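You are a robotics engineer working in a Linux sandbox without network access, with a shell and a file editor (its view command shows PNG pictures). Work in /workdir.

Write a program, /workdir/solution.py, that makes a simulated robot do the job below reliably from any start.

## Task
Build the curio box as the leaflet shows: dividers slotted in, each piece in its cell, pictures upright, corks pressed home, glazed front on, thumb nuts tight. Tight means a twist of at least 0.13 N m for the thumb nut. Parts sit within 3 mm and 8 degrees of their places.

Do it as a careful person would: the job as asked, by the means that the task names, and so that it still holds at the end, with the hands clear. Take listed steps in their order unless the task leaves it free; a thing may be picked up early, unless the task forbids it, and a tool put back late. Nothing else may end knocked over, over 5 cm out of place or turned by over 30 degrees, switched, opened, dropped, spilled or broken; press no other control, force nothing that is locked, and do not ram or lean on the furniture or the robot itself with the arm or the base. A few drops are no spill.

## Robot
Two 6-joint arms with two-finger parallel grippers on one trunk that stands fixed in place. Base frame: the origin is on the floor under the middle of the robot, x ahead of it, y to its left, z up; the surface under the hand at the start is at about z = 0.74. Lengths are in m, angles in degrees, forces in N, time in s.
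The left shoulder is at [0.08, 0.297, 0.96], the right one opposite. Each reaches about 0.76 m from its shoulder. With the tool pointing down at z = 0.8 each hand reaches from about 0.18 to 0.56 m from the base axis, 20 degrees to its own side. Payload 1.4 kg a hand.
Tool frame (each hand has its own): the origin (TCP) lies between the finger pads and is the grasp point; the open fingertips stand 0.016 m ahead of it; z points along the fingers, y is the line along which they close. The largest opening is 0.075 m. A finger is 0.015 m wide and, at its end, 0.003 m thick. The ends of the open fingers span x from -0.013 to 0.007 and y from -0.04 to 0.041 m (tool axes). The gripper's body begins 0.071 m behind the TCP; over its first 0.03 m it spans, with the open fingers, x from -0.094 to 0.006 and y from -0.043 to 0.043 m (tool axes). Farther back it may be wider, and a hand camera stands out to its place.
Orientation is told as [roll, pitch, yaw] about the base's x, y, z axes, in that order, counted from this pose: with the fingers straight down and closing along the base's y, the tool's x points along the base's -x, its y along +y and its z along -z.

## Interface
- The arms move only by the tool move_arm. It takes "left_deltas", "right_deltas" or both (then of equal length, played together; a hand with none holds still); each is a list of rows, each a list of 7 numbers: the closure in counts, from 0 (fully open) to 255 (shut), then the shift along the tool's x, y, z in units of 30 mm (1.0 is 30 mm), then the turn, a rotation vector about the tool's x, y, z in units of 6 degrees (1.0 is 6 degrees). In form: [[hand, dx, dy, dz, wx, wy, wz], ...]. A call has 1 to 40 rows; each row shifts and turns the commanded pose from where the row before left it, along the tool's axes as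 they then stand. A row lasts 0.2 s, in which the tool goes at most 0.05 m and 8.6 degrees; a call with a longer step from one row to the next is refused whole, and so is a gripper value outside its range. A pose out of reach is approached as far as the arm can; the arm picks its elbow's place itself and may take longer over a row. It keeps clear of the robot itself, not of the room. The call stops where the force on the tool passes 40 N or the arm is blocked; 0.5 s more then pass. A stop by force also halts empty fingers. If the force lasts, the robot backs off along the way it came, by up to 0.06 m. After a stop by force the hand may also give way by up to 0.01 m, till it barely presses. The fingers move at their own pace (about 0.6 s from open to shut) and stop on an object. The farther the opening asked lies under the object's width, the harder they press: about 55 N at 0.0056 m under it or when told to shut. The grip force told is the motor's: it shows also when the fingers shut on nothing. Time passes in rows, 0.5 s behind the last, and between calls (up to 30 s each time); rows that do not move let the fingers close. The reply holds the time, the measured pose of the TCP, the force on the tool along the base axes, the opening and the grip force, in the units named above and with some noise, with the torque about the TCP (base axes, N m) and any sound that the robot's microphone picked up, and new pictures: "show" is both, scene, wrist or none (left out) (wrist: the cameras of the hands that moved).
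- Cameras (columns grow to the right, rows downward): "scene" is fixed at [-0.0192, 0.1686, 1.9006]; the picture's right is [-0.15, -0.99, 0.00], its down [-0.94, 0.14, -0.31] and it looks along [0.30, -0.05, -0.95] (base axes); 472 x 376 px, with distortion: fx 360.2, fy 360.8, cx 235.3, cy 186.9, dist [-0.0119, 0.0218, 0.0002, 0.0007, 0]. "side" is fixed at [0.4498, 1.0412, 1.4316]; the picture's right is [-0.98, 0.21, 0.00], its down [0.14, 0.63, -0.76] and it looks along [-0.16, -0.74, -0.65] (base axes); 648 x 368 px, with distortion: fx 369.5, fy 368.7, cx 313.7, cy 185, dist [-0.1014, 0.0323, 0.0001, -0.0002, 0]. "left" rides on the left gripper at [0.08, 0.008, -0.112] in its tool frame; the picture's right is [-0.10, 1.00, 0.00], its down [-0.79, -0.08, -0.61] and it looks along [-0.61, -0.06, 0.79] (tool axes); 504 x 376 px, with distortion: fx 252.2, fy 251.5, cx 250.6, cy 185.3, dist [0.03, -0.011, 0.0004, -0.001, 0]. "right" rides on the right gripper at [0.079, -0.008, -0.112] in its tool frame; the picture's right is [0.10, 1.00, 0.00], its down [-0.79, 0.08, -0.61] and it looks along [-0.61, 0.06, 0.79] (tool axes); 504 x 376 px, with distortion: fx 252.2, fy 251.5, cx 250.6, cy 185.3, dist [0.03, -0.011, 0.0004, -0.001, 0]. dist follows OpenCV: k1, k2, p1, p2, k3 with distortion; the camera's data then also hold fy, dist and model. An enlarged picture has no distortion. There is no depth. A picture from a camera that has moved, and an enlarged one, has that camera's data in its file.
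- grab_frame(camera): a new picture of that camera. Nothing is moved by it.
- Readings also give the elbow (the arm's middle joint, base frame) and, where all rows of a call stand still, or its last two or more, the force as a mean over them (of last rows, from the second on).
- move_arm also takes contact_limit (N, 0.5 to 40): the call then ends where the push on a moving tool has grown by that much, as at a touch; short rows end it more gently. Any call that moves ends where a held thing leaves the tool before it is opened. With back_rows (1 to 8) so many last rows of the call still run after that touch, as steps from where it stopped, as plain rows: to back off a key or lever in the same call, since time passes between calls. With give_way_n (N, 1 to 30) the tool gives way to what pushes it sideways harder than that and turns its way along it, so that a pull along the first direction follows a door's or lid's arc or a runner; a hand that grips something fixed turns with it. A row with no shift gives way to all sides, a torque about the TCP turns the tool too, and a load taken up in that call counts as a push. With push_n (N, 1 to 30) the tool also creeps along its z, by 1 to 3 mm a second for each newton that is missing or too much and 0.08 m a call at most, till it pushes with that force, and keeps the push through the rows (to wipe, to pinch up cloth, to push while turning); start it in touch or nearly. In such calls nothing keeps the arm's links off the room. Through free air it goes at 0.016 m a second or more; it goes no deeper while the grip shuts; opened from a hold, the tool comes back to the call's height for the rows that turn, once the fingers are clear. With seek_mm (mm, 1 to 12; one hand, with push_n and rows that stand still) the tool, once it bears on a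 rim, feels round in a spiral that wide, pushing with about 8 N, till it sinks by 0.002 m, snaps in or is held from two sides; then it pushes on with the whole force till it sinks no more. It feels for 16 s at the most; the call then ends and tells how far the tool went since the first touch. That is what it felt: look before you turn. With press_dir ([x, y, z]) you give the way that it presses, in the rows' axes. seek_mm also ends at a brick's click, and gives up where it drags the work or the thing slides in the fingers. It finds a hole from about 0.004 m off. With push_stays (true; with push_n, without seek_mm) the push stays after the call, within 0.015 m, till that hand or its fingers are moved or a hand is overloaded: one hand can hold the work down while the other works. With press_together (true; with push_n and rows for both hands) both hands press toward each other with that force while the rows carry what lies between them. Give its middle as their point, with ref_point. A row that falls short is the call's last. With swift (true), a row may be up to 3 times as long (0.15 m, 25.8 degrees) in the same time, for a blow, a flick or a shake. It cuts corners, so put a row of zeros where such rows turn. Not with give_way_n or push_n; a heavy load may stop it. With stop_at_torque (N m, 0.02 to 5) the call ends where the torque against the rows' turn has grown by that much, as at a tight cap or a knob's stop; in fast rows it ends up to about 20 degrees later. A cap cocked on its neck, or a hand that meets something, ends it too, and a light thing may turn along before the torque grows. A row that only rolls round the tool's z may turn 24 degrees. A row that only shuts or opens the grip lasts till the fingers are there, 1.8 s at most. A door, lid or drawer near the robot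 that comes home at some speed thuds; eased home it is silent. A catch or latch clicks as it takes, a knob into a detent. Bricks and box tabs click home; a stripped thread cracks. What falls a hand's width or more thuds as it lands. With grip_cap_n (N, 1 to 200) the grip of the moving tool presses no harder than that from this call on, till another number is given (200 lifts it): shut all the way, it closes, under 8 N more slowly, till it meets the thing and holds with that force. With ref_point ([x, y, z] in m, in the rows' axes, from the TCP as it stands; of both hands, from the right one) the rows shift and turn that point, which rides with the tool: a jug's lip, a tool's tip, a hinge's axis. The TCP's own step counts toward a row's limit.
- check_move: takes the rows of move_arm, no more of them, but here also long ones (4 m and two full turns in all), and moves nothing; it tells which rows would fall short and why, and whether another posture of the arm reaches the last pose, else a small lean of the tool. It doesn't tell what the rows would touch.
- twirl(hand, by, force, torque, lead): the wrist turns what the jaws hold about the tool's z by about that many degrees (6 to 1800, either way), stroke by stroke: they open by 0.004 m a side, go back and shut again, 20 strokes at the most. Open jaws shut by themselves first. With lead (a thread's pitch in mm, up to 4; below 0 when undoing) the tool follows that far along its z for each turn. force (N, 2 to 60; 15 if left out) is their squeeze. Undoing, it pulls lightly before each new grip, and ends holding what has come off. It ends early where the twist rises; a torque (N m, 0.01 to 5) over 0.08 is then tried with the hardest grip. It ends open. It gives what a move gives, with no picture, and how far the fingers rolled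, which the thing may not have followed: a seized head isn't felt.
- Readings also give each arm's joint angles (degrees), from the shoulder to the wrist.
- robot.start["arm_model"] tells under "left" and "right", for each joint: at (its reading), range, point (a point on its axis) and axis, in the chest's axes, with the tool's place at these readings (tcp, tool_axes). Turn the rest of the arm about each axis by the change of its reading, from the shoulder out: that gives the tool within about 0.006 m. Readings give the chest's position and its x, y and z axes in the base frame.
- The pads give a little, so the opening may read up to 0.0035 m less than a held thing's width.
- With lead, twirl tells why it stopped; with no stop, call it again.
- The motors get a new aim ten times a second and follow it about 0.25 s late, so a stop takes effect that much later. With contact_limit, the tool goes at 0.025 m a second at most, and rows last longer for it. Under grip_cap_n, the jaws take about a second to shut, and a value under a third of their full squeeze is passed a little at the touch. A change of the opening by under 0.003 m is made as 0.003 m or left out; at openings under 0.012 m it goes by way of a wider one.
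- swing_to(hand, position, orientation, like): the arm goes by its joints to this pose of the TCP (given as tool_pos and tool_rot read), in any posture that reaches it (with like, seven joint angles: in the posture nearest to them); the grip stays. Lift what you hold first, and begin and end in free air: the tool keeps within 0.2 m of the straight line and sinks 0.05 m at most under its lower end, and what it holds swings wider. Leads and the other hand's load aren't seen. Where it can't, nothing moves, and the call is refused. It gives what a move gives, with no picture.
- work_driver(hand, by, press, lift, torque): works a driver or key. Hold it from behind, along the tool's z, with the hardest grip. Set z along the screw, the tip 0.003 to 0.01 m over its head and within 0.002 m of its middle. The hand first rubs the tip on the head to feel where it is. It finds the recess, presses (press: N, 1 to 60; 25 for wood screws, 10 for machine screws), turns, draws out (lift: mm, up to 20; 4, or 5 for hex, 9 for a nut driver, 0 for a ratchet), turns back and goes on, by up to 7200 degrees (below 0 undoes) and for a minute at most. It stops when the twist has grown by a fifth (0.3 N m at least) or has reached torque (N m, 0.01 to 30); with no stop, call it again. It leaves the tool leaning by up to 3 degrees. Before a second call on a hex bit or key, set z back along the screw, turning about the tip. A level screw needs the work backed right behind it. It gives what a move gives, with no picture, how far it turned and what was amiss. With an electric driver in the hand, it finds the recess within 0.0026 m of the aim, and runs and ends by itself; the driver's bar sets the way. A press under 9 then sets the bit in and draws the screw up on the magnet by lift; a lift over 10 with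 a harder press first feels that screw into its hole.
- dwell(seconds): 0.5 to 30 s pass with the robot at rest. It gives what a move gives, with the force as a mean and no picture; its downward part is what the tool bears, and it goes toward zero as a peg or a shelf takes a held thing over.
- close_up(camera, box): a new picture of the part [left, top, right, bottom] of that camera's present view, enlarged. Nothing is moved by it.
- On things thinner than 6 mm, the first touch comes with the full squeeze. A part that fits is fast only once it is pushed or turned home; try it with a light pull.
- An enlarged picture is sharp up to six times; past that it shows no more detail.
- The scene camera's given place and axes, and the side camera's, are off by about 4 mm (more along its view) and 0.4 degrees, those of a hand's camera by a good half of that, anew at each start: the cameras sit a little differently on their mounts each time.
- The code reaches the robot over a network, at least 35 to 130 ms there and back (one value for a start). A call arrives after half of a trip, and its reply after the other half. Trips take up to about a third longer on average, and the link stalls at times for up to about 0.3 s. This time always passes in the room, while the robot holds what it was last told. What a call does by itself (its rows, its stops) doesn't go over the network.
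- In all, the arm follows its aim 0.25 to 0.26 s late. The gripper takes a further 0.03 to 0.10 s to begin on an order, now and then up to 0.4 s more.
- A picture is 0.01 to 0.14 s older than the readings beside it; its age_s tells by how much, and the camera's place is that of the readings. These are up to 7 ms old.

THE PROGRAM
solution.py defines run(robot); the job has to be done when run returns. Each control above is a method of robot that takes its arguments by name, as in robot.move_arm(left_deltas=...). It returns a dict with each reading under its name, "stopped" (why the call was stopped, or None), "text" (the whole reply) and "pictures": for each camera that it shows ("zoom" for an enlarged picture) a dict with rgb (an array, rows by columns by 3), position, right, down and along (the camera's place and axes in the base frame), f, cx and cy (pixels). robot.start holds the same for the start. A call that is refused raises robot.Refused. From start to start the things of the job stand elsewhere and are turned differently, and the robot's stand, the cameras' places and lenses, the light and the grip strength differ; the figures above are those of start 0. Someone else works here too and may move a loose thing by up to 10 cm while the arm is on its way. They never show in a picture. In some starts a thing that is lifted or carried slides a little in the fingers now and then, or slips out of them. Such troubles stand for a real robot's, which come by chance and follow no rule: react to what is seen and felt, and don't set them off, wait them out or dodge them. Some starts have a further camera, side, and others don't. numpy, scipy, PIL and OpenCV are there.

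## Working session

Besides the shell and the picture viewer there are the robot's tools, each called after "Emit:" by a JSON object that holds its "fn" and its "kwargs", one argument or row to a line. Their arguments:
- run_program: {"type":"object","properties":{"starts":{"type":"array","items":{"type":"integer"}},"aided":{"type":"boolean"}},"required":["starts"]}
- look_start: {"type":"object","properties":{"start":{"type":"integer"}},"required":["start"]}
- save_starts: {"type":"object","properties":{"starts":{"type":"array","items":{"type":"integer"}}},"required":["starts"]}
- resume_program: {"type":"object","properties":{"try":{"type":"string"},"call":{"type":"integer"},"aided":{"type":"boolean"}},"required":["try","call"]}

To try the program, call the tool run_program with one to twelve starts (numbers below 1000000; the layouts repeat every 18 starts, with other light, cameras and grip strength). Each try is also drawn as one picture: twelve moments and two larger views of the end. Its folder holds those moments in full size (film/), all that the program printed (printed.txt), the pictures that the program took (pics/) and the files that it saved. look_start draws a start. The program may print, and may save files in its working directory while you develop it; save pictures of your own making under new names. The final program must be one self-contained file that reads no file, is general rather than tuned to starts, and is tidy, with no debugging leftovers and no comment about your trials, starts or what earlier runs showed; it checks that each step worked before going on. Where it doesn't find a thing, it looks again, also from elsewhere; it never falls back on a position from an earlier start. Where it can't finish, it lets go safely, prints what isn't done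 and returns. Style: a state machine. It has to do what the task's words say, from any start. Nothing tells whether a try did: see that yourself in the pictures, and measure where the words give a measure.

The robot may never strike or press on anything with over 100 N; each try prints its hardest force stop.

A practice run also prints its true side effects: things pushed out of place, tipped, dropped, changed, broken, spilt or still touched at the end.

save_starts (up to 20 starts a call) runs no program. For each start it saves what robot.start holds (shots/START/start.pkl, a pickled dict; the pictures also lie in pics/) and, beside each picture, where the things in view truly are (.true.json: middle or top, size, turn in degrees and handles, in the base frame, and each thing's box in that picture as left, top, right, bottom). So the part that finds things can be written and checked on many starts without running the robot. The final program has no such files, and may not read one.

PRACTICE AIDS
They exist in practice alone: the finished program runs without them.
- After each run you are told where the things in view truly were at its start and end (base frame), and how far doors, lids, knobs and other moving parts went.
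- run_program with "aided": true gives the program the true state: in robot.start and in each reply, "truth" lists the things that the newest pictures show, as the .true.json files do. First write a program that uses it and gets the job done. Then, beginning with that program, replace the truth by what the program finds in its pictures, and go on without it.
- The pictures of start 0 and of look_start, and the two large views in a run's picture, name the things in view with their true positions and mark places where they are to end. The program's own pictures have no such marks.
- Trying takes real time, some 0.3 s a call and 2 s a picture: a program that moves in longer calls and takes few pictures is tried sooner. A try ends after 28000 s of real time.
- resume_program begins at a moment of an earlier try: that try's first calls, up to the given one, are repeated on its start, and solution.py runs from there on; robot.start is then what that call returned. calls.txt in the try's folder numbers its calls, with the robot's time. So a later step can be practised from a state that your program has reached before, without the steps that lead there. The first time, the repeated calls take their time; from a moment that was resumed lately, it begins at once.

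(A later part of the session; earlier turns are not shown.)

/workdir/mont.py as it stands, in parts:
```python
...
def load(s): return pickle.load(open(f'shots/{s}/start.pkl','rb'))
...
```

View /workdir/v/scene0.png

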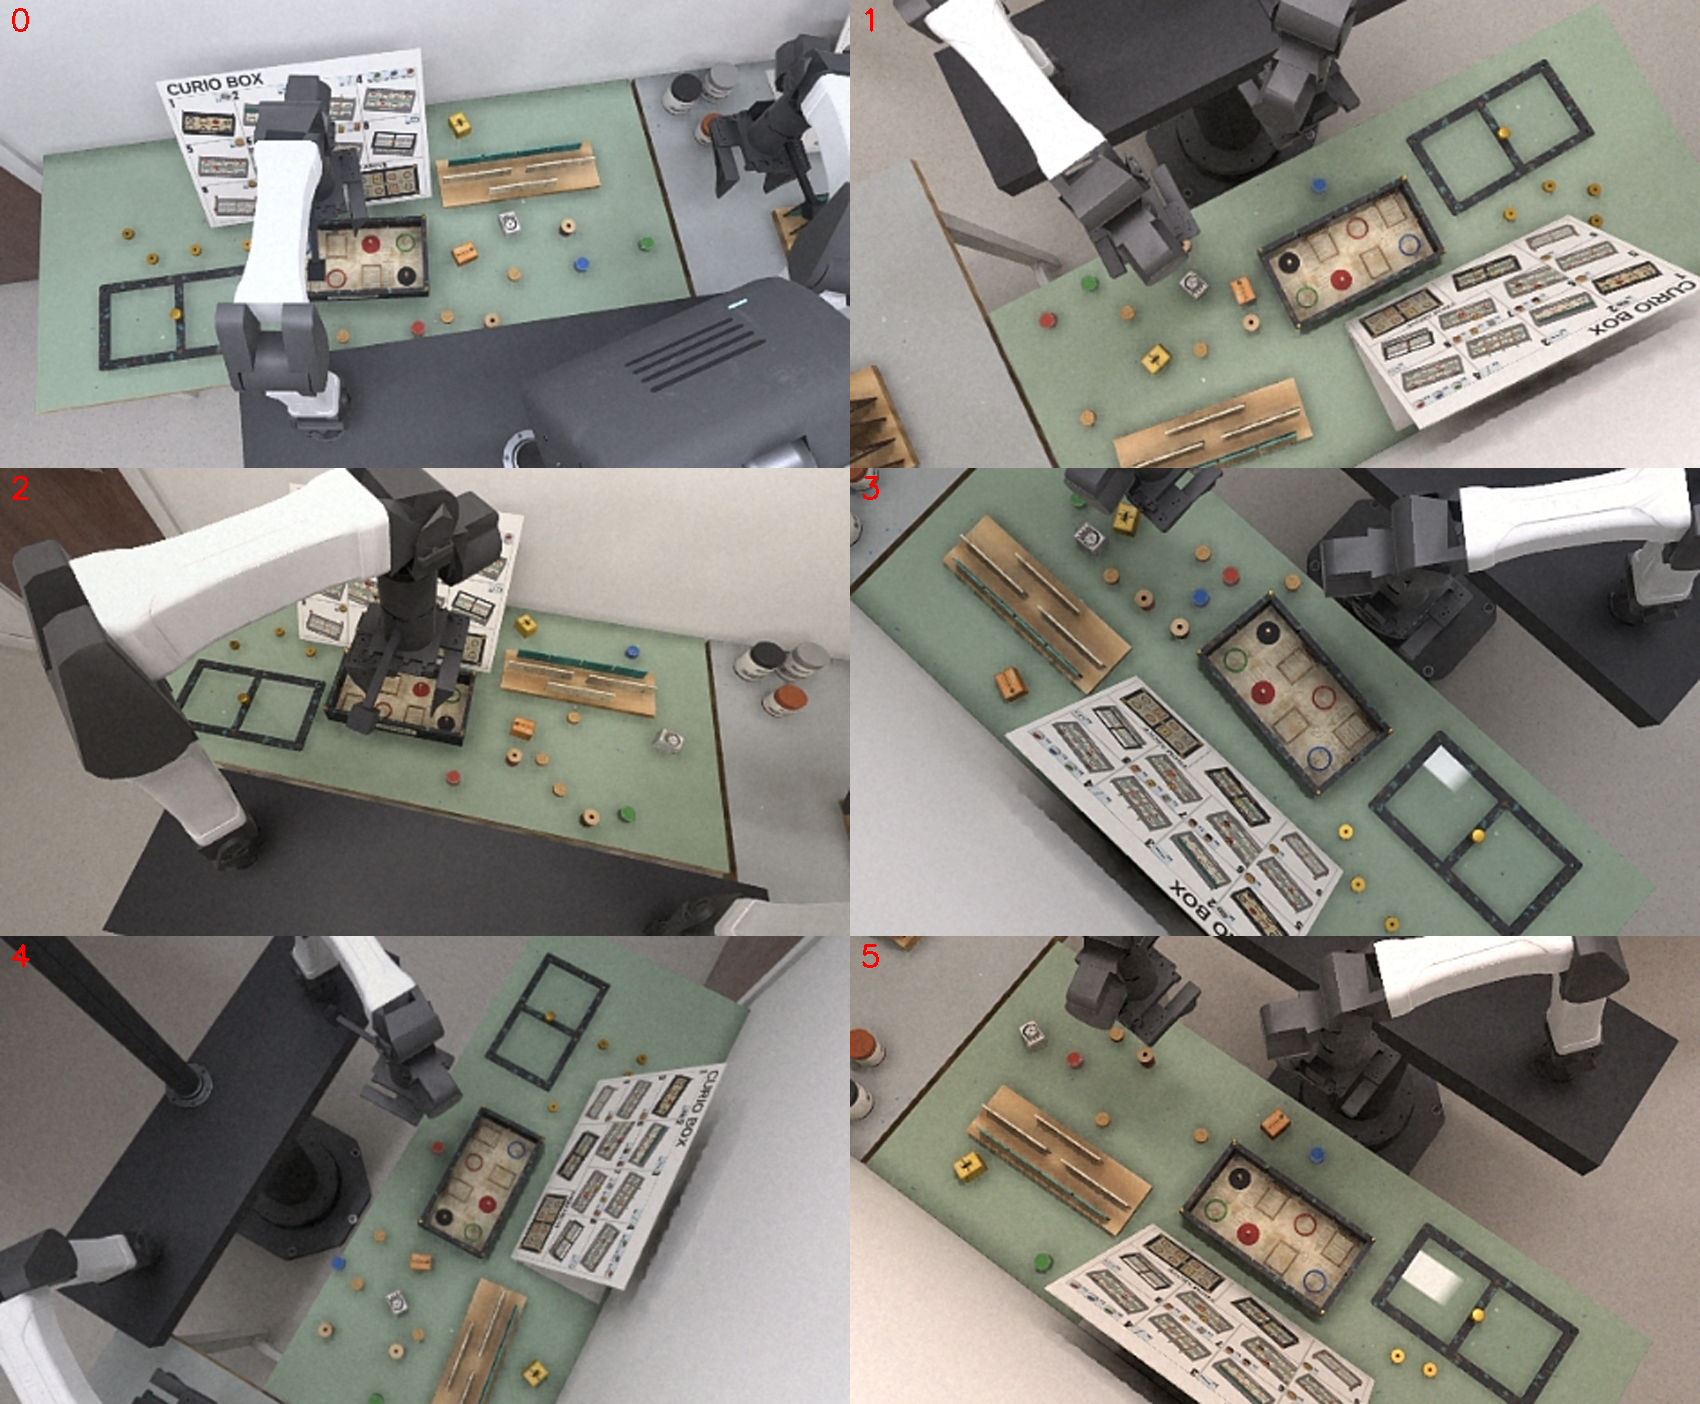

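View /workdir/v/scene1.png

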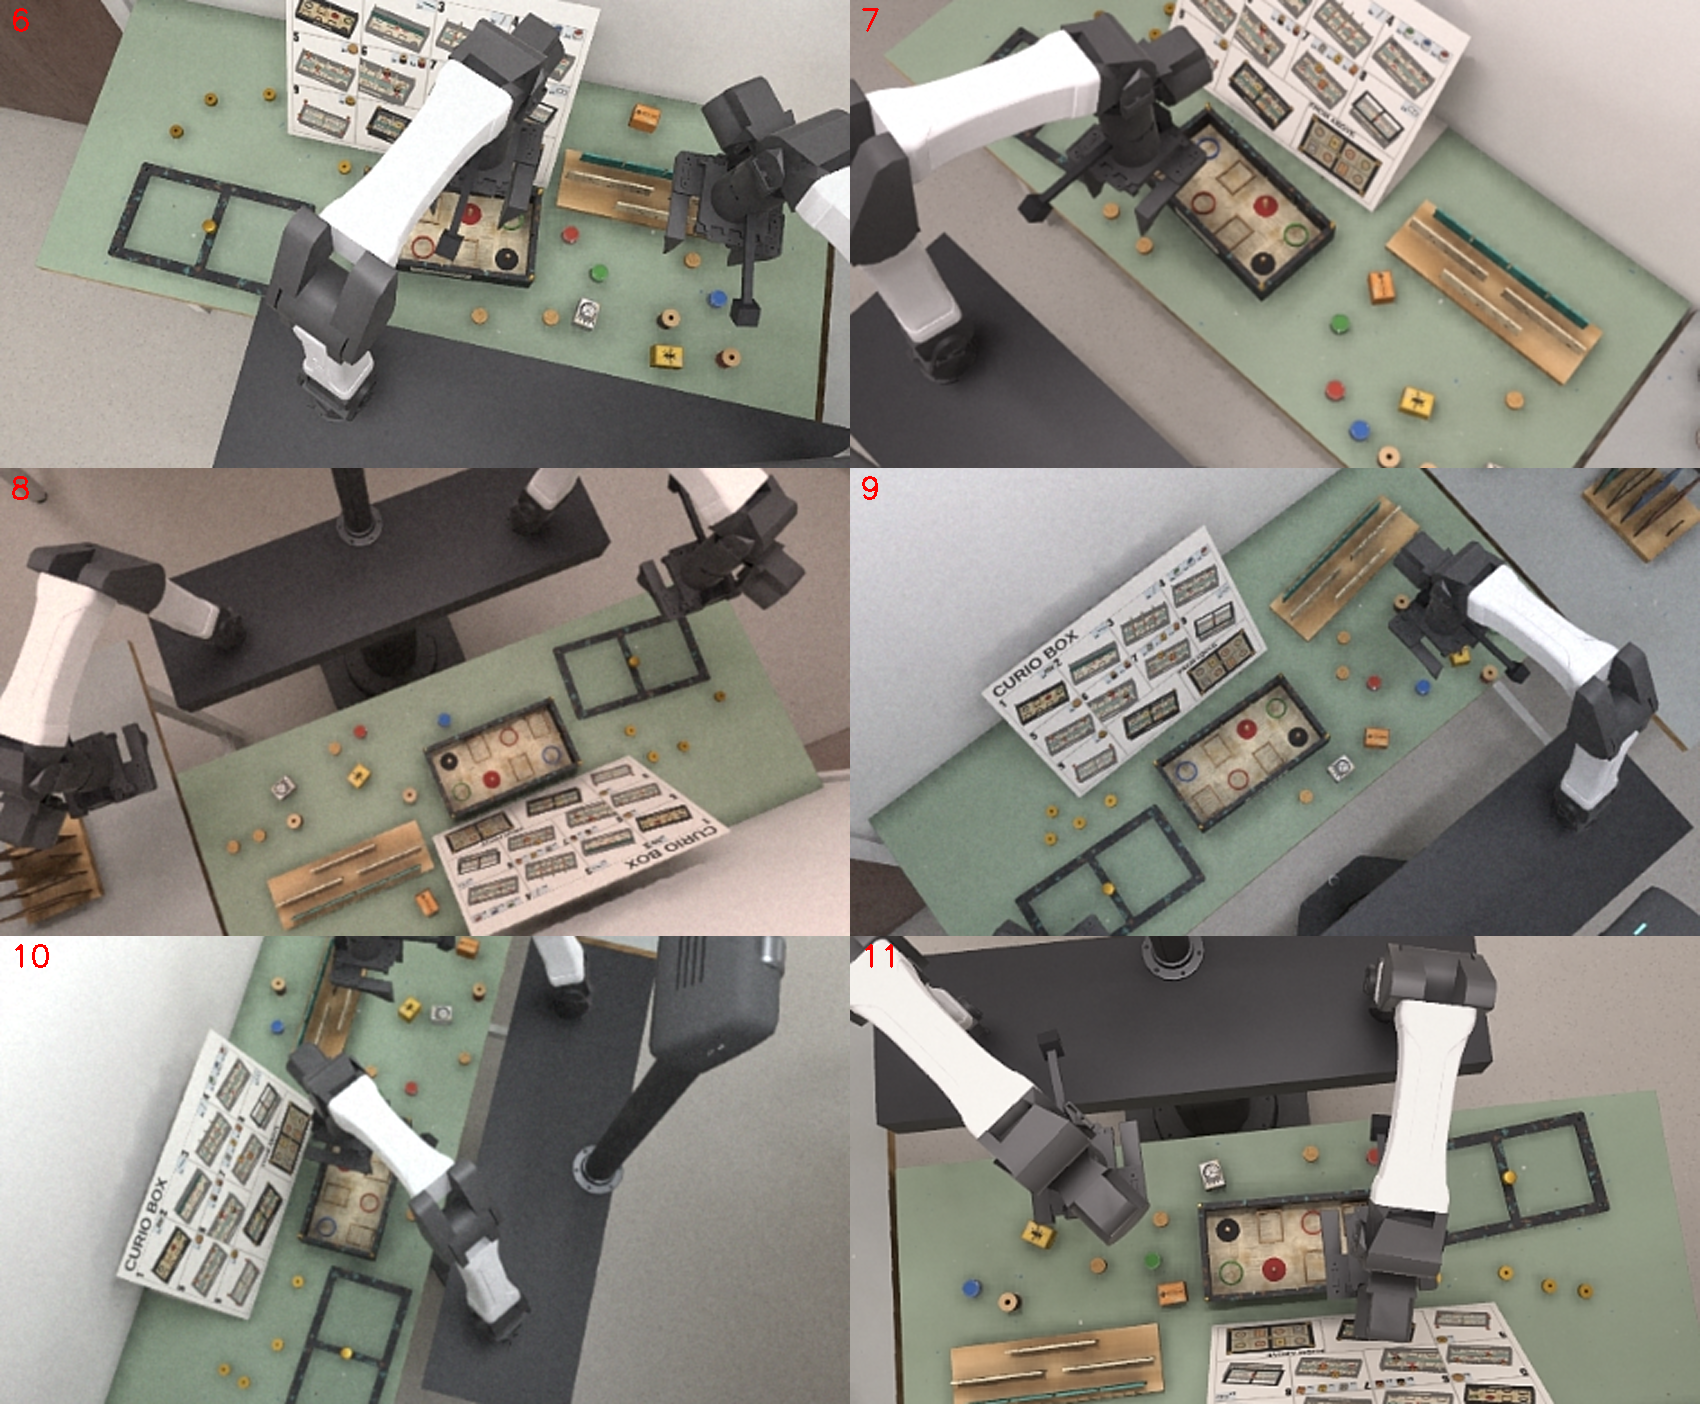

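View /workdir/v/scene2.png

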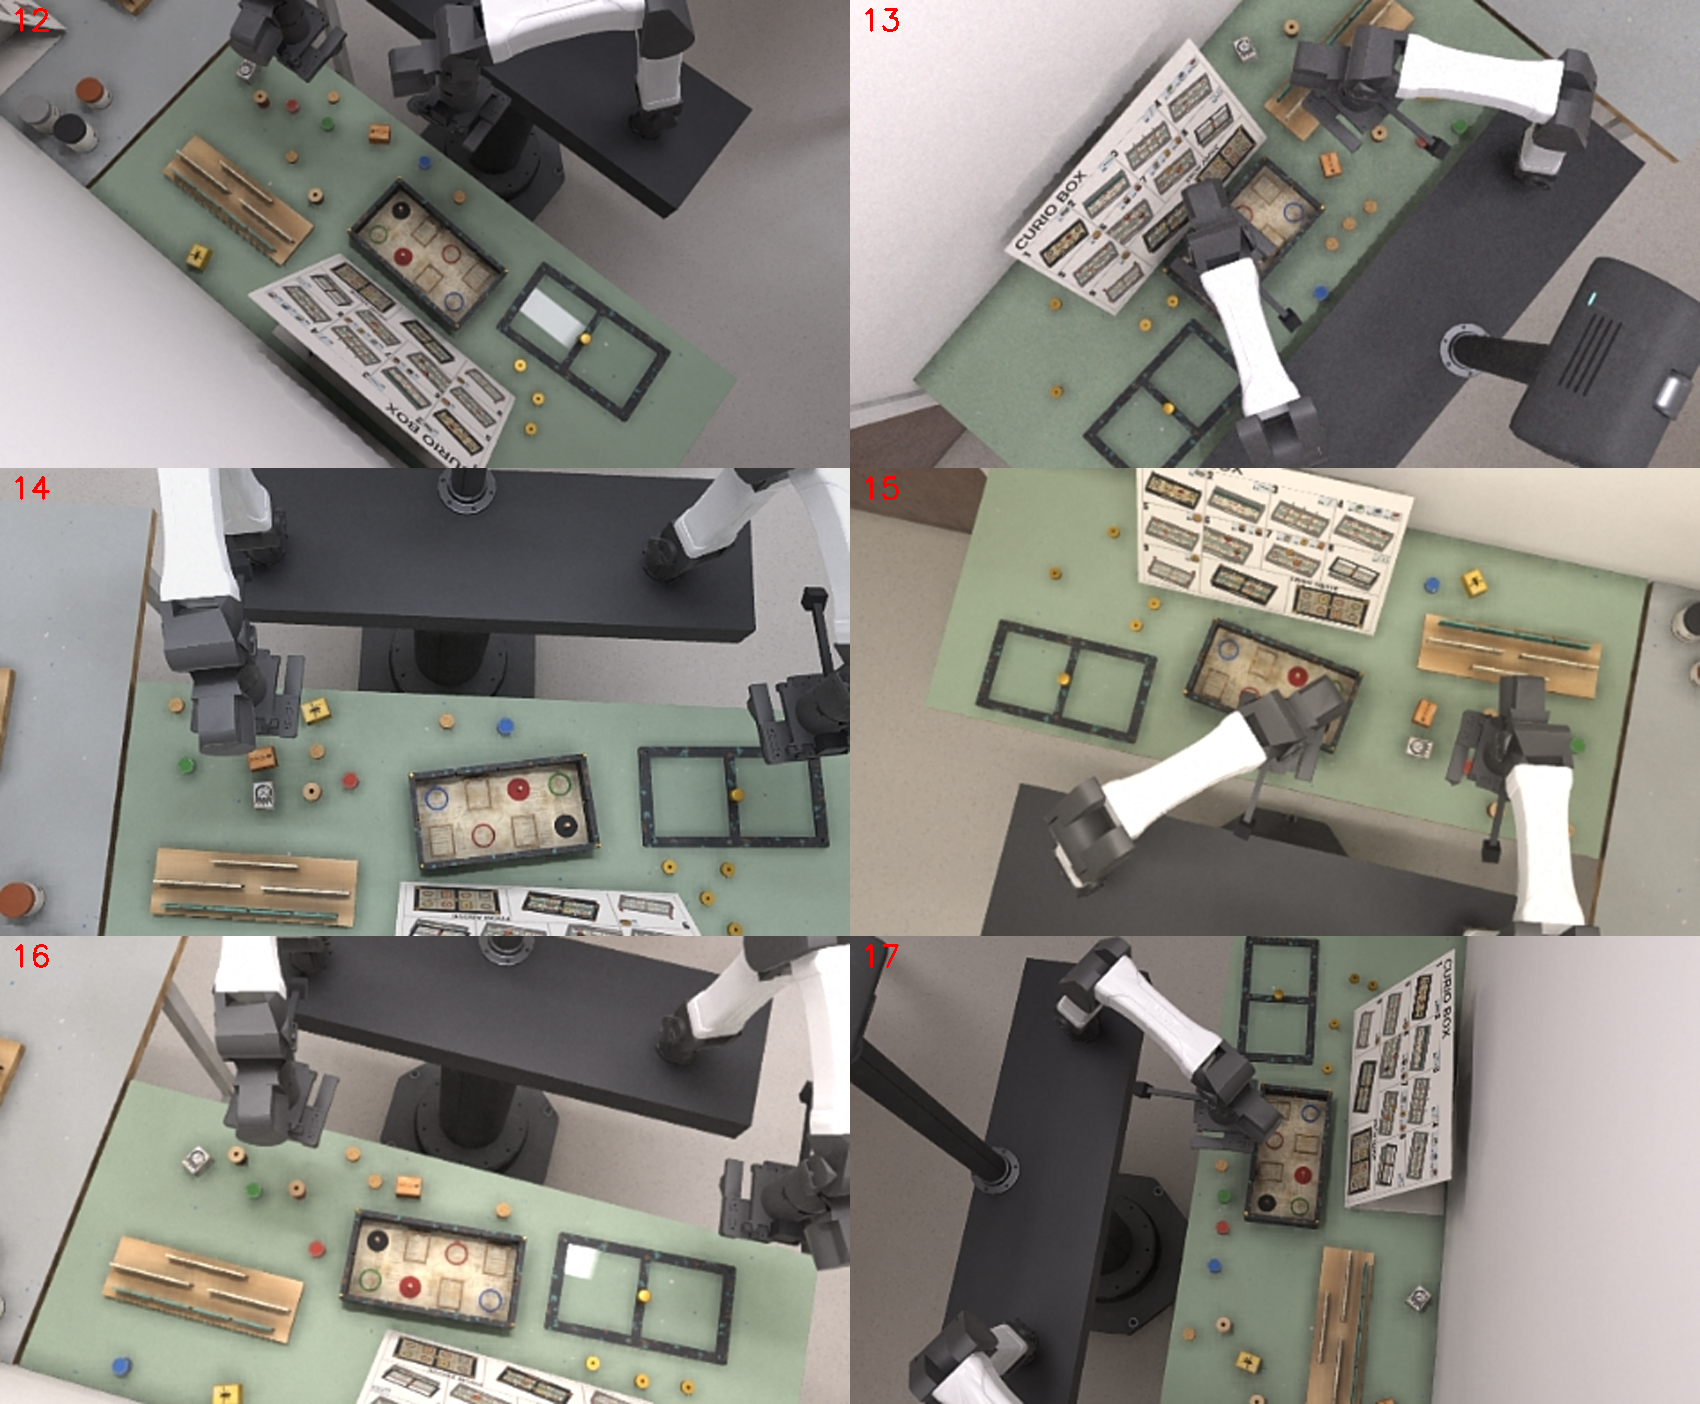

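```bash
cd /workdir; python3 -c "
import pickle,numpy as np
for s in range(18):
    d=pickle.load(open(f'shots/{s}/start.pkl','rb'))
    p=d['pictures']
    print(s,d['left_tool_pos'],d['right_tool_pos'],d['left_tool_rot'],d['right_tool_rot'],d['chest position'],d['chest axes'][0],'scene',p['scene']['position'],p['scene']['f'],p['scene']['rgb'].shape,'side' in p and p['side']['position'], p['left']['f'],p['left']['rgb'].shape)
"
```

```text
0 [0.302, 0.2533, 1.0145] [0.299, -0.3983, 0.9616] [-0.4, 0.1, 0.0] [-0.9, 0.4, 0.0] [0.0002, -0.0, 0.96] [1.0, 0.0004, 0.0] scene [-0.0192  0.1686  1.9006] 360.2 (376, 472, 3) [0.4498 1.0412 1.4316] 252.2 (376, 504, 3)
1 [0.2726, 0.0206, 0.9681] [0.3062, -0.2485, 0.9653] [0.4, 0.0, -0.2] [0.3, 0.0, 0.1] [0.0001, 0.0, 0.96] [1.0, 0.0004, 0.0] scene [ 0.5623 -0.1715  1.8948] 382.0 (376, 472, 3) [0.0029 1.152  1.4354] 252.2 (376, 504, 3)
2 [0.2553, 0.0963, 1.0241] [0.251, -0.4764, 0.9904] [-0.2, 0.2, 0.0] [-1.1, 0.0, -0.3] [0.0001, -0.0001, 0.96] [1.0, 0.0, 0.0] scene [0.016  0.0137 1.4848] 228.8 (376, 472, 3) [ 0.522  -0.5873  1.7119] 252.2 (376, 504, 3)
3 [0.2654, 0.064, 0.9662] [0.3499, -0.2414, 0.9648] [-0.5, 0.0, -0.1] [0.4, 0.1, 0.0] [-0.0001, 0.0001, 0.9601] [1.0, 0.0, 0.0] scene [0.5858 0.1158 1.9038] 438.2 (376, 472, 3) [-0.2144  1.0709  1.3782] 252.2 (376, 504, 3)
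4 [0.3002, 0.1474, 1.0085] [0.2548, -0.4683, 0.9899] [-0.4, 0.0, 0.0] [-0.2, 0.2, 0.2] [-0.0, -0.0, 0.9601] [1.0, 0.0, 0.0] scene [ 0.5372 -0.1424  1.9503] 336.6 (376, 472, 3) [-0.0817  1.2032  1.5967] 252.2 (376, 504, 3)
5 [0.269, 0.0522, 0.9658] [0.3377, -0.2037, 0.9648] [-0.1, -0.4, -0.1] [0.4, 0.1, 0.1] [0.0001, -0.0002, 0.9601] [1.0, 0.0, 0.0] scene [0.663  0.1913 1.9123] 416.0 (376, 472, 3) [-0.0816  0.8059  1.282 ] 252.2 (376, 504, 3)
6 [0.2832, 0.1796, 1.0201] [0.3133, -0.1099, 0.9856] [-0.2, -0.6, -0.1] [-0.8, 0.8, 0.3] [0.0002, 0.0002, 0.9599] [1.0, 0.0004, 0.0] scene [0.0022 0.1759 1.8416] 416.2 (376, 472, 3) [-0.1376  0.9326  1.4228] 252.2 (376, 504, 3)
7 [0.3138, 0.2394, 0.9645] [0.2838, -0.4273, 1.0032] [-0.1, 0.1, 0.1] [-0.9, 0.4, -0.1] [-0.0002, -0.0, 0.9601] [1.0, 0.0, 0.0] scene [ 0.1112 -0.1712  1.8706] 469.4 (376, 472, 3) [-0.0583  1.1074  1.7954] 252.2 (376, 504, 3)
8 [0.2842, 0.4261, 0.9963] [0.2337, -0.494, 1.0214] [0.5, 0.2, 0.1] [-1.0, -0.2, 0.1] [-0.0001, 0.0001, 0.9601] [1.0, 0.0004, 0.0] scene [ 0.5113 -0.0876  1.9236] 330.1 (376, 472, 3) [-0.1589  0.5733  2.0378] 252.2 (376, 504, 3)
9 [0.2916, 0.4205, 0.9942] [0.3576, -0.2833, 0.9646] [0.7, -0.4, 0.2] [0.3, 0.0, -0.1] [0.0, -0.0002, 0.9599] [1.0, 0.0, 0.0] scene [0.2178 0.1861 2.2672] 493.3 (376, 472, 3) [-0.0083  0.4531  1.7456] 252.2 (376, 504, 3)
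10 [0.3241, 0.0867, 0.9649] [0.3724, -0.2153, 0.9648] [0.3, -0.1, 0.0] [0.1, 0.1, -0.1] [-0.0001, -0.0001, 0.9602] [1.0, 0.0, 0.0] scene [0.1609 0.4443 2.1897] 443.6 (376, 472, 3) [-0.1719  0.7454  1.4244] 252.2 (376, 504, 3)
11 [0.3713, 0.2162, 0.9647] [0.2536, -0.0976, 1.0102] [-0.3, 0.0, 0.0] [0.4, 0.3, 0.1] [-0.0002, -0.0001, 0.9601] [1.0, 0.0, 0.0] scene [0.457  0.0926 1.9307] 438.5 (376, 472, 3) [-0.0719  0.9307  1.4191] 252.2 (376, 504, 3)
12 [0.2689, 0.051, 0.9661] [0.3371, -0.2106, 0.9647] [-0.1, -0.3, -0.2] [0.0, -0.7, -0.1] [-0.0, 0.0001, 0.9599] [1.0, 0.0, 0.0] scene [0.675  0.2827 1.9121] 347.7 (376, 472, 3) [0.096  0.8314 1.5315] 252.2 (376, 504, 3)
13 [0.2995, 0.1458, 0.9659] [0.2987, -0.1483, 1.0255] [-0.1, 0.2, -0.1] [0.3, 0.2, 0.1] [0.0, -0.0001, 0.9602] [1.0, 0.0, 0.0] scene [0.2366 0.1509 2.242 ] 466.9 (376, 472, 3) [0.0488 0.9976 1.0698] 252.2 (376, 504, 3)
14 [0.2966, 0.4106, 0.9635] [0.2966, -0.2588, 0.987] [0.9, -0.2, 0.4] [0.3, 0.4, 0.0] [0.0, 0.0, 0.9598] [1.0, 0.0, 0.0] scene [ 0.5352 -0.0463  1.9294] 425.4 (376, 472, 3) [-0.5064 -0.7311  2.2884] 252.2 (376, 504, 3)
15 [0.2674, 0.0582, 0.9653] [0.3026, -0.2527, 0.9652] [0.2, -0.2, -0.1] [0.4, 0.0, 0.0] [-0.0, -0.0, 0.9598] [1.0, 0.0004, 0.0] scene [0.178  0.0107 2.2637] 493.3 (376, 472, 3) [-0.0582  1.2492  1.3886] 252.2 (376, 504, 3)
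16 [0.2916, 0.4132, 0.9627] [0.3234, -0.2218, 0.965] [0.9, 0.4, 0.2] [-0.1, 1.1, -0.1] [-0.0, 0.0001, 0.96] [1.0, 0.0, 0.0] scene [0.6446 0.0536 1.9264] 415.5 (376, 472, 3) [-0.2374 -0.827   2.3391] 252.2 (376, 504, 3)
17 [0.3232, 0.0915, 0.9661] [0.2471, -0.4827, 1.0141] [-0.4, -0.7, -0.2] [-1.1, 0.0, -0.1] [-0.0, 0.0001, 0.9601] [1.0, 0.0, 0.0] scene [ 0.5154 -0.3223  2.2813] 448.9 (376, 472, 3) [-0.122   1.1306  1.6074] 252.2 (376, 504, 3)
```

```bash
cd /workdir; cat > solution.py <<'E'
import numpy as np, cv2, pickle, os, time
def run(robot):
    print(os.getcwd(), [a for a in dir(robot) if not a.startswith('_')])
    def zoom(cam, box, name):
        r = robot.close_up(camera=cam, box=[int(b) for b in box])
        p = r['pictures']['zoom']
        print(name, {k:(v if k!='rgb' else v.shape) for k,v in p.items()}, r.get('time'), list(r.keys()))
        cv2.imwrite(name+'.png', p['rgb'][:,:,::-1])
    # leaflet
    zoom('scene',[70,80,240,230],'leaf_all')
    for i,(x,y) in enumerate([(70,120),(125,80),(95,155),(150,115)]):
        zoom('scene',[x,y,x+90,y+75],f'leaf{i}')
    zoom('scene',[165,160,270,255],'case')
    zoom('scene',[230,60,320,150],'rack')
    zoom('scene',[90,215,200,320],'front')
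    zoom('scene',[255,120,370,240],'pieces')
    zoom('left',[100,20,400,200],'l')
    print(robot.start.get('truth'))
E
```

```text
(no output)
```

Emit:
{"fn": "run_program", "kwargs": {
  "starts": [9],
  "aided": true
}}

```text
start 9: the program ran to its end; ended at 1 s after 10 calls; force stops 0; side effects: none; picture: runs/002_start9/film.png
truly, at the start (base frame, m): black curio case middle [0.481, 0.041, 0.769], turned -93.0 degrees; long divider middle [0.67, -0.317, 0.762], turned -82.0 degrees; short divider middle [0.626, -0.243, 0.762], turned -82.0 degrees; short divider middle [0.647, -0.401, 0.762], turned -82.0 degrees; short divider middle [0.603, -0.326, 0.762], turned -82.0 degrees; red pigment jar middle [0.435, -0.22, 0.751], turned 112.0 degrees; blue pigment jar middle [0.375, -0.282, 0.751], turned -143.0 degrees; green pigment jar middle [0.38, -0.457, 0.751], turned 46.0 degrees; red cotton reel middle [0.319, -0.386, 0.755], turned 46.0 degrees; black cotton reel middle [0.516, -0.352, 0.755], turned -49.0 degrees; fish picture block middle [0.356, -0.158, 0.753], turned -43.0 degrees; bee picture block middle [0.382, -0.372, 0.753], turned -117.0 degrees; watch picture block middle [0.353, -0.075, 0.753], turned 0.0 degrees; glazed front middle [0.44, 0.357, 0.753], turned -94.0 degrees; cork stopper middle [0.484, -0.188, 0.748], turned 72.0 degrees; cork stopper middle [0.354, 0.002, 0.748], turned -158.0 degrees
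truly, at the end (base frame, m): black curio case middle [0.481, 0.041, 0.769], turned -93.0 degrees; long divider middle [0.67, -0.317, 0.762], turned -82.0 degrees; short divider middle [0.626, -0.243, 0.762], turned -82.0 degrees; short divider middle [0.647, -0.401, 0.762], turned -82.0 degrees; short divider middle [0.603, -0.326, 0.762], turned -82.0 degrees; red pigment jar middle [0.435, -0.22, 0.751], turned 112.0 degrees; blue pigment jar middle [0.375, -0.282, 0.751], turned -143.0 degrees; green pigment jar middle [0.38, -0.457, 0.751], turned 46.0 degrees; red cotton reel middle [0.319, -0.386, 0.755], turned 46.0 degrees; black cotton reel middle [0.516, -0.352, 0.755], turned -49.0 degrees; fish picture block middle [0.356, -0.158, 0.753], turned -43.0 degrees; bee picture block middle [0.382, -0.372, 0.753], turned -117.0 degrees; watch picture block middle [0.353, -0.075, 0.753], turned 0.0 degrees; glazed front middle [0.44, 0.357, 0.753], turned -94.0 degrees; cork stopper middle [0.484, -0.188, 0.748], turned 72.0 degrees; cork stopper middle [0.354, 0.002, 0.748], turned -158.0 degrees
': 252.5, 'cy': 314.7, 'age_s': 0.031, 'rgb': (376, 504, 3)} None ['stopped', 'text', '1.70 times; it has an f, cx and cy of its own', 'truth', 'pictures']
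[{'name': 'black curio case', 'centre': [0.481, 0.041, 0.769], 'size': [0.271, 0.143, 0.058], 'yaw': -93.0, 'tilt': 0, 'foot_top_z': [0.74, 0.797]}, {'name': 'long divider', 'centre': [0.67, -0.317, 0.762], 'size': [0.258, 0.003, 0.035], 'yaw': -82.0, 'tilt': 0, 'foot_top_z': [0.745, 0.78]}, {'name': 'short divider', 'centre': [0.626, -0.243, 0.762], 'size': [0.13, 0.003, 0.035], 'yaw': -82.0, 'tilt': 0, 'foot_top_z': [0.745, 0.78]}, {'name': 'short divider', 'centre': [0.647, -0.401, 0.762], 'size': [0.13, 0.003, 0.035], 'yaw': -82.0, 'tilt': 0, 'foot_top_z': [0.745, 0.78]}, {'name': 'short divider', 'centre': [0.603, -0.326, 0.762], 'size': [0.13, 0.003, 0.035], 'yaw': -82.0, 'tilt': 0, 'foot_top_z': [0.745, 0.78]}, {'name': 'red pigment jar', 'centre': [0.435, -0.22, 0.751], 'size': [0.028, 0.028, 0.023], 'yaw': 112.0, 'tilt': 0, 'foot_top_z': [0.74, 0.763]}, {'name': 'blue pigment jar', 'centre': [0.375, -0.282, 0.751], 'size': [0.028, 0.028, 0.023], 'yaw': -143.0, 'tilt': 0, 'foot_top_z': [0.74, 0.763]}, {'name': 'green pigment jar', 'centre': [0.38, -0.457, 0.751], 'size': [0.028, 0.028, 0.023], 'yaw': 46.0, 'tilt': 0, 'foot_top_z': [0.74, 0.763]}, {'name': 'red cotton reel', 'centre': [0.319, -0.386, 0.755], 'size': [0.025, 0.025, 0.03], 'yaw': 46.0, 'tilt': 0, 'foot_top_z': [0.74, 0.77]}, {'name': 'black cotton reel', 'centre': [0.516, -0.352, 0.755], 'size': [0.025, 0.025, 0.03], 'yaw': -49.0, 'tilt': 0, 'foot_top_z': [0.74, 0.77]}, {'name': 'fish picture block', 'centre': [0.356, -0.158, 0.753], 'size': [0.03, 0.04, 0.026], 'yaw': -43.0, 'tilt': 0, 'foot_top_z': [0.74, 0.766]}, {'name': 'bee picture block', 'centre': [0.382, -0.372, 0.753], 'size': [0.03, 0.04, 0.026], 'yaw': -117.0, 'tilt': 0, 'foot_top_z': [0.74, 0.766]}, {'name': 'watch picture block', 'centre':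 [0.353, -0.075, 0.753], 'size': [0.03, 0.04, 0.026], 'yaw': 0.0, 'tilt': 0, 'foot_top_z': [0.74, 0.766]}, {'name': 'glazed front', 'centre': [0.44, 0.357, 0.753], 'size': [0.285, 0.157, 0.027], 'yaw': -94.0, 'tilt': 0, 'foot_top_z': [0.74, 0.767]}, {'name': 'cork stopper', 'centre': [0.484, -0.188, 0.748], 'size': [0.023, 0.023, 0.016], 'yaw': 72.0, 'tilt': 0, 'foot_top_z': [0.74, 0.756]}, {'name': 'cork stopper', 'centre': [0.354, 0.002, 0.748], 'size': [0.023, 0.023, 0.016], 'yaw': -158.0, 'tilt': 0, 'foot_top_z': [0.74, 0.756]}]
```

```bash
cd /workdir; ls -R runs/002_start9 | head -60; cut -c1-400 runs/002_start9/printed.txt | head -20; cat runs/002_start9/calls.txt
```

```text
runs/002_start9:
calls.txt
case.png
film
film.png
front.png
l.png
leaf0.png
leaf1.png
leaf2.png
leaf3.png
leaf_all.png
pics
pieces.png
printed.txt
rack.png
solution.py

runs/002_start9/film:
00_0s.png
01_0s.png
02_0s.png
03_0s.png
04_0s.png
05_0s.png
06_1s.png
07_1s.png
08_1s.png
09_1s.png
10_1s.png
11_1s.png

runs/002_start9/pics:
000_left.json
000_left.png
000_right.json
000_right.png
000_scene.json
000_scene.png
000_side.json
000_side.png
001_zoom.json
001_zoom.png
002_zoom.json
002_zoom.png
003_zoom.json
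003_zoom.png
004_zoom.json
004_zoom.png
005_zoom.json
005_zoom.png
006_zoom.json
006_zoom.png
007_zoom.json
007_zoom.png
008_zoom.json
008_zoom.png
009_zoom.json
009_zoom.png
010_zoom.json
/workdir/runs/002_start9 ['Refused', 'start']
leaf_all {'position': array([0.2178, 0.1861, 2.2672]), 'right': array([-0.6309, -0.7759,  0.    ]), 'down': array([-0.7547,  0.6136, -0.2322]), 'along': array([ 0.1802, -0.1465, -0.9727]), 'f': 1237.6, 'cx': 437.9, 'cy': 268.2, 'age_s': 0.041, 'rgb': (376, 472, 3)} None ['stopped', 'text', '2.51 times; it has an f, cx and cy of its own', 'truth', 'pictures']
leaf0 {'position': array([0.2178, 0.1861, 2.2672]), 'right': array([-0.6309, -0.7759,  0.    ]), 'down': array([-0.7547,  0.6136, -0.2322]), 'along': array([ 0.1802, -0.1465, -0.9727]), 'f': 2475.3, 'cx': 840.4, 'cy': 335.7, 'age_s': 0.045, 'rgb': (376, 472, 3)} None ['stopped', 'text', '5.02 times; it has an f, cx and cy of its own', 'truth', 'pictures']
leaf1 {'position': array([0.2178, 0.1861, 2.2672]), 'right': array([-0.6309, -0.7759,  0.    ]), 'down': array([-0.7547,  0.6136, -0.2322]), 'along': array([ 0.1802, -0.1465, -0.9727]), 'f': 2475.3, 'cx': 564.1, 'cy': 536.1, 'age_s': 0.025, 'rgb': (376, 472, 3)} None ['stopped', 'text', '5.02 times; it has an f, cx and cy of its own', 'truth', 'pictures']
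leaf2 {'position': array([0.2178, 0.1861, 2.2672]), 'right': array([-0.6309, -0.7759,  0.    ]), 'down': array([-0.7547,  0.6136, -0.2322]), 'along': array([ 0.1802, -0.1465, -0.9727]), 'f': 2477.9, 'cx': 715.2, 'cy': 159.9, 'age_s': 0.029, 'rgb': (376, 472, 3)} None ['stopped', 'text', '5.02 times; it has an f, cx and cy of its own', 'truth', 'pictures']
leaf3 {'position': array([0.2178, 0.1861, 2.2672]), 'right': array([-0.6309, -0.7759,  0.    ]), 'down': array([-0.7547,  0.6136, -0.2322]), 'along': array([ 0.1802, -0.1465, -0.9727]), 'f': 2477.9, 'cx': 438.7, 'cy': 360.8, 'age_s': 0.032, 'rgb': (376, 472, 3)} None ['stopped', 'text', '5.02 times; it has an f, cx and cy of its own', 'truth', 'pictures']
case {'position': array([0.2178, 0.1861, 2.2672]), 'right': array([-0.6309, -0.7759,  0.    ]), 'down': array([-0.7547,  0.6136, -0.2322]), 'along': array([ 0.1802, -0.1465, -0.9727]), 'f': 1957.4, 'cx': 306.6, 'cy': 106.5, 'age_s': 0.046, 'rgb': (376, 472, 3)} None ['stopped', 'text', '3.97 times; it has an f, cx and cy of its own', 'truth', 'pictures']
rack {'position': array([0.2178, 0.1861, 2.2672]), 'right': array([-0.6309, -0.7759,  0.    ]), 'down': array([-0.7547,  0.6136, -0.2322]), 'along': array([ 0.1802, -0.1465, -0.9727]), 'f': 2064.5, 'cx': 69.7, 'cy': 530.5, 'age_s': 0.05, 'rgb': (376, 472, 3)} None ['stopped', 'text', '4.19 times; it has an f, cx and cy of its own', 'truth', 'pictures']
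front {'position': array([0.2178, 0.1861, 2.2672]), 'right': array([-0.6309, -0.7759,  0.    ]), 'down': array([-0.7547,  0.6136, -0.2322]), 'along': array([ 0.1802, -0.1465, -0.9727]), 'f': 1768.0, 'cx': 560.1, 'cy': -100.7, 'age_s': 0.03, 'rgb': (376, 472, 3)} None ['stopped', 'text', '3.58 times; it has an f, cx and cy of its own', 'truth', 'pictures']
pieces {'position': array([0.2178, 0.1861, 2.2672]), 'right': array([-0.6309, -0.7759,  0.    ]), 'down': array([-0.7547,  0.6136, -0.2322]), 'along': array([ 0.1802, -0.1465, -0.9727]), 'f': 1549.1, 'cx': -6.6, 'cy': 209.8, 'age_s': 0.034, 'rgb': (376, 472, 3)} None ['stopped', 'text', '3.14 times; it has an f, cx and cy of its own', 'truth', 'pictures']
l {'position': array([0.2122, 0.4273, 1.1052]), 'right': array([0.0925, 0.9956, 0.0135]), 'down': array([ 0.7832, -0.0812,  0.6164]), 'along': array([ 0.6147, -0.0464, -0.7874]), 'f': 427.5, 'cx': 252.5, 'cy': 314.7, 'age_s': 0.031, 'rgb': (376, 504, 3)} None ['stopped', 'text', '1.70 times; it has an f, cx and cy of its own', 'truth', 'pictures']
[{'name': 'black curio case', 'centre': [0.481, 0.041, 0.769], 'size': [0.271, 0.143, 0.058], 'yaw': -93.0, 'tilt': 0, 'foot_top_z': [0.74, 0.797]}, {'name': 'long divider', 'centre': [0.67, -0.317, 0.762], 'size': [0.258, 0.003, 0.035], 'yaw': -82.0, 'tilt': 0, 'foot_top_z': [0.745, 0.78]}, {'name': 'short divider', 'centre': [0.626, -0.243, 0.762], 'size': [0.13, 0.003, 0.035], 'yaw': -82.0, 'ti
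1 0.1 s close_up
2 0.1 s close_up
3 0.2 s close_up
4 0.3 s close_up
5 0.3 s close_up
6 0.4 s close_up
7 0.5 s close_up
8 0.6 s close_up
9 0.7 s close_up
10 0.7 s close_up
```

View /workdir/runs/002_start9/film.png

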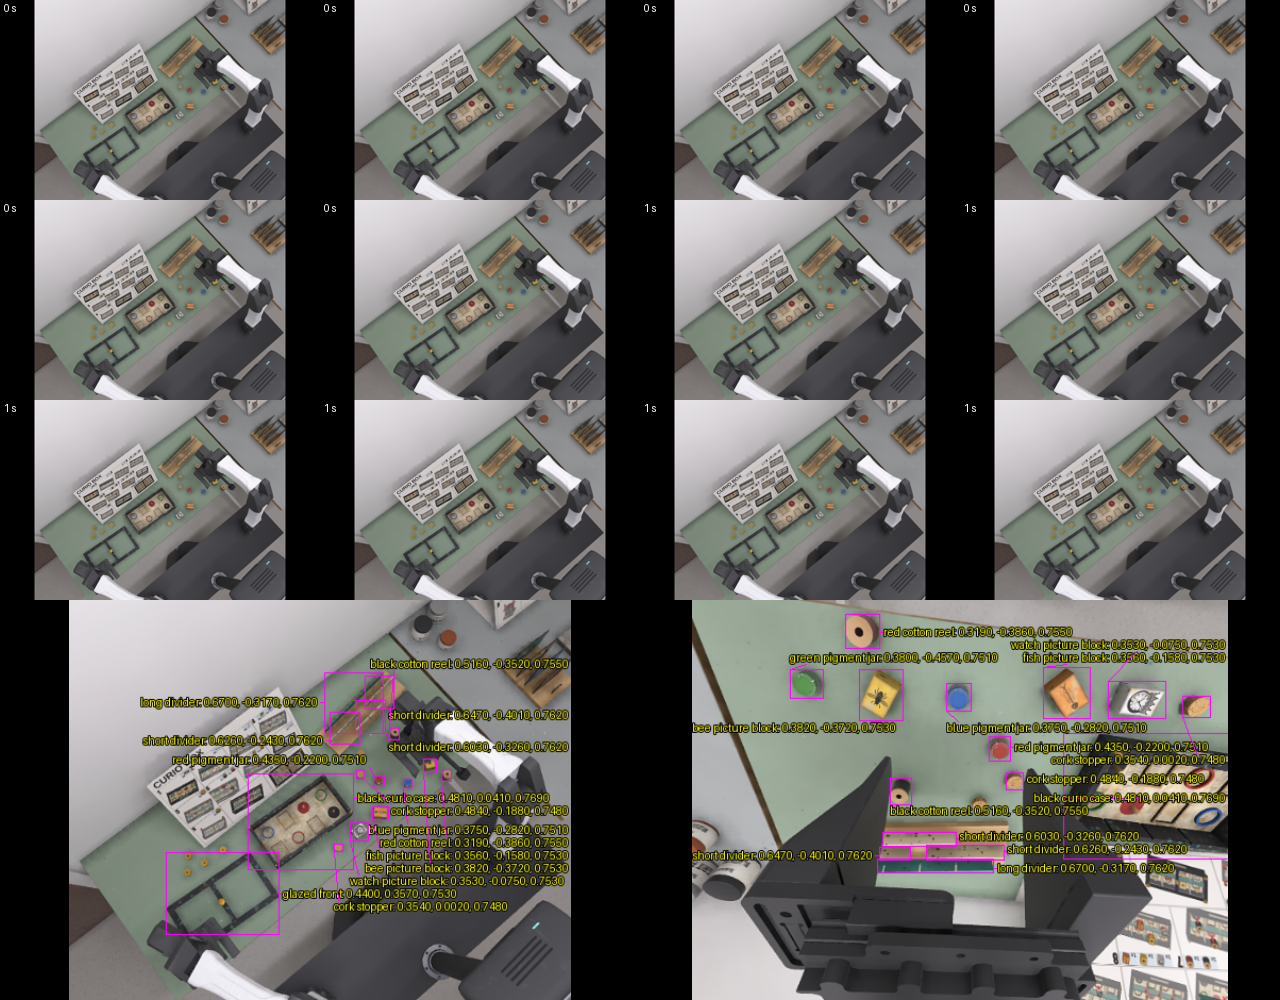

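```bash
cd /workdir; python3 -c "
import cv2,numpy as np
d='runs/002_start9/'
ims=[cv2.resize(cv2.imread(d+n+'.png'),(708,564),interpolation=cv2.INTER_CUBIC) for n in ['leaf0','leaf1','leaf2','leaf3']]
cv2.imwrite('v/a.png',np.vstack([np.hstack(ims[:2]),np.hstack(ims[2:])]))
ims=[cv2.resize(cv2.imread(d+n+'.png'),(708,564),interpolation=cv2.INTER_CUBIC) for n in ['case','rack','front','pieces']]
cv2.imwrite('v/b.png',np.vstack([np.hstack(ims[:2]),np.hstack(ims[2:])]))
"
```

```text
(no output)
```

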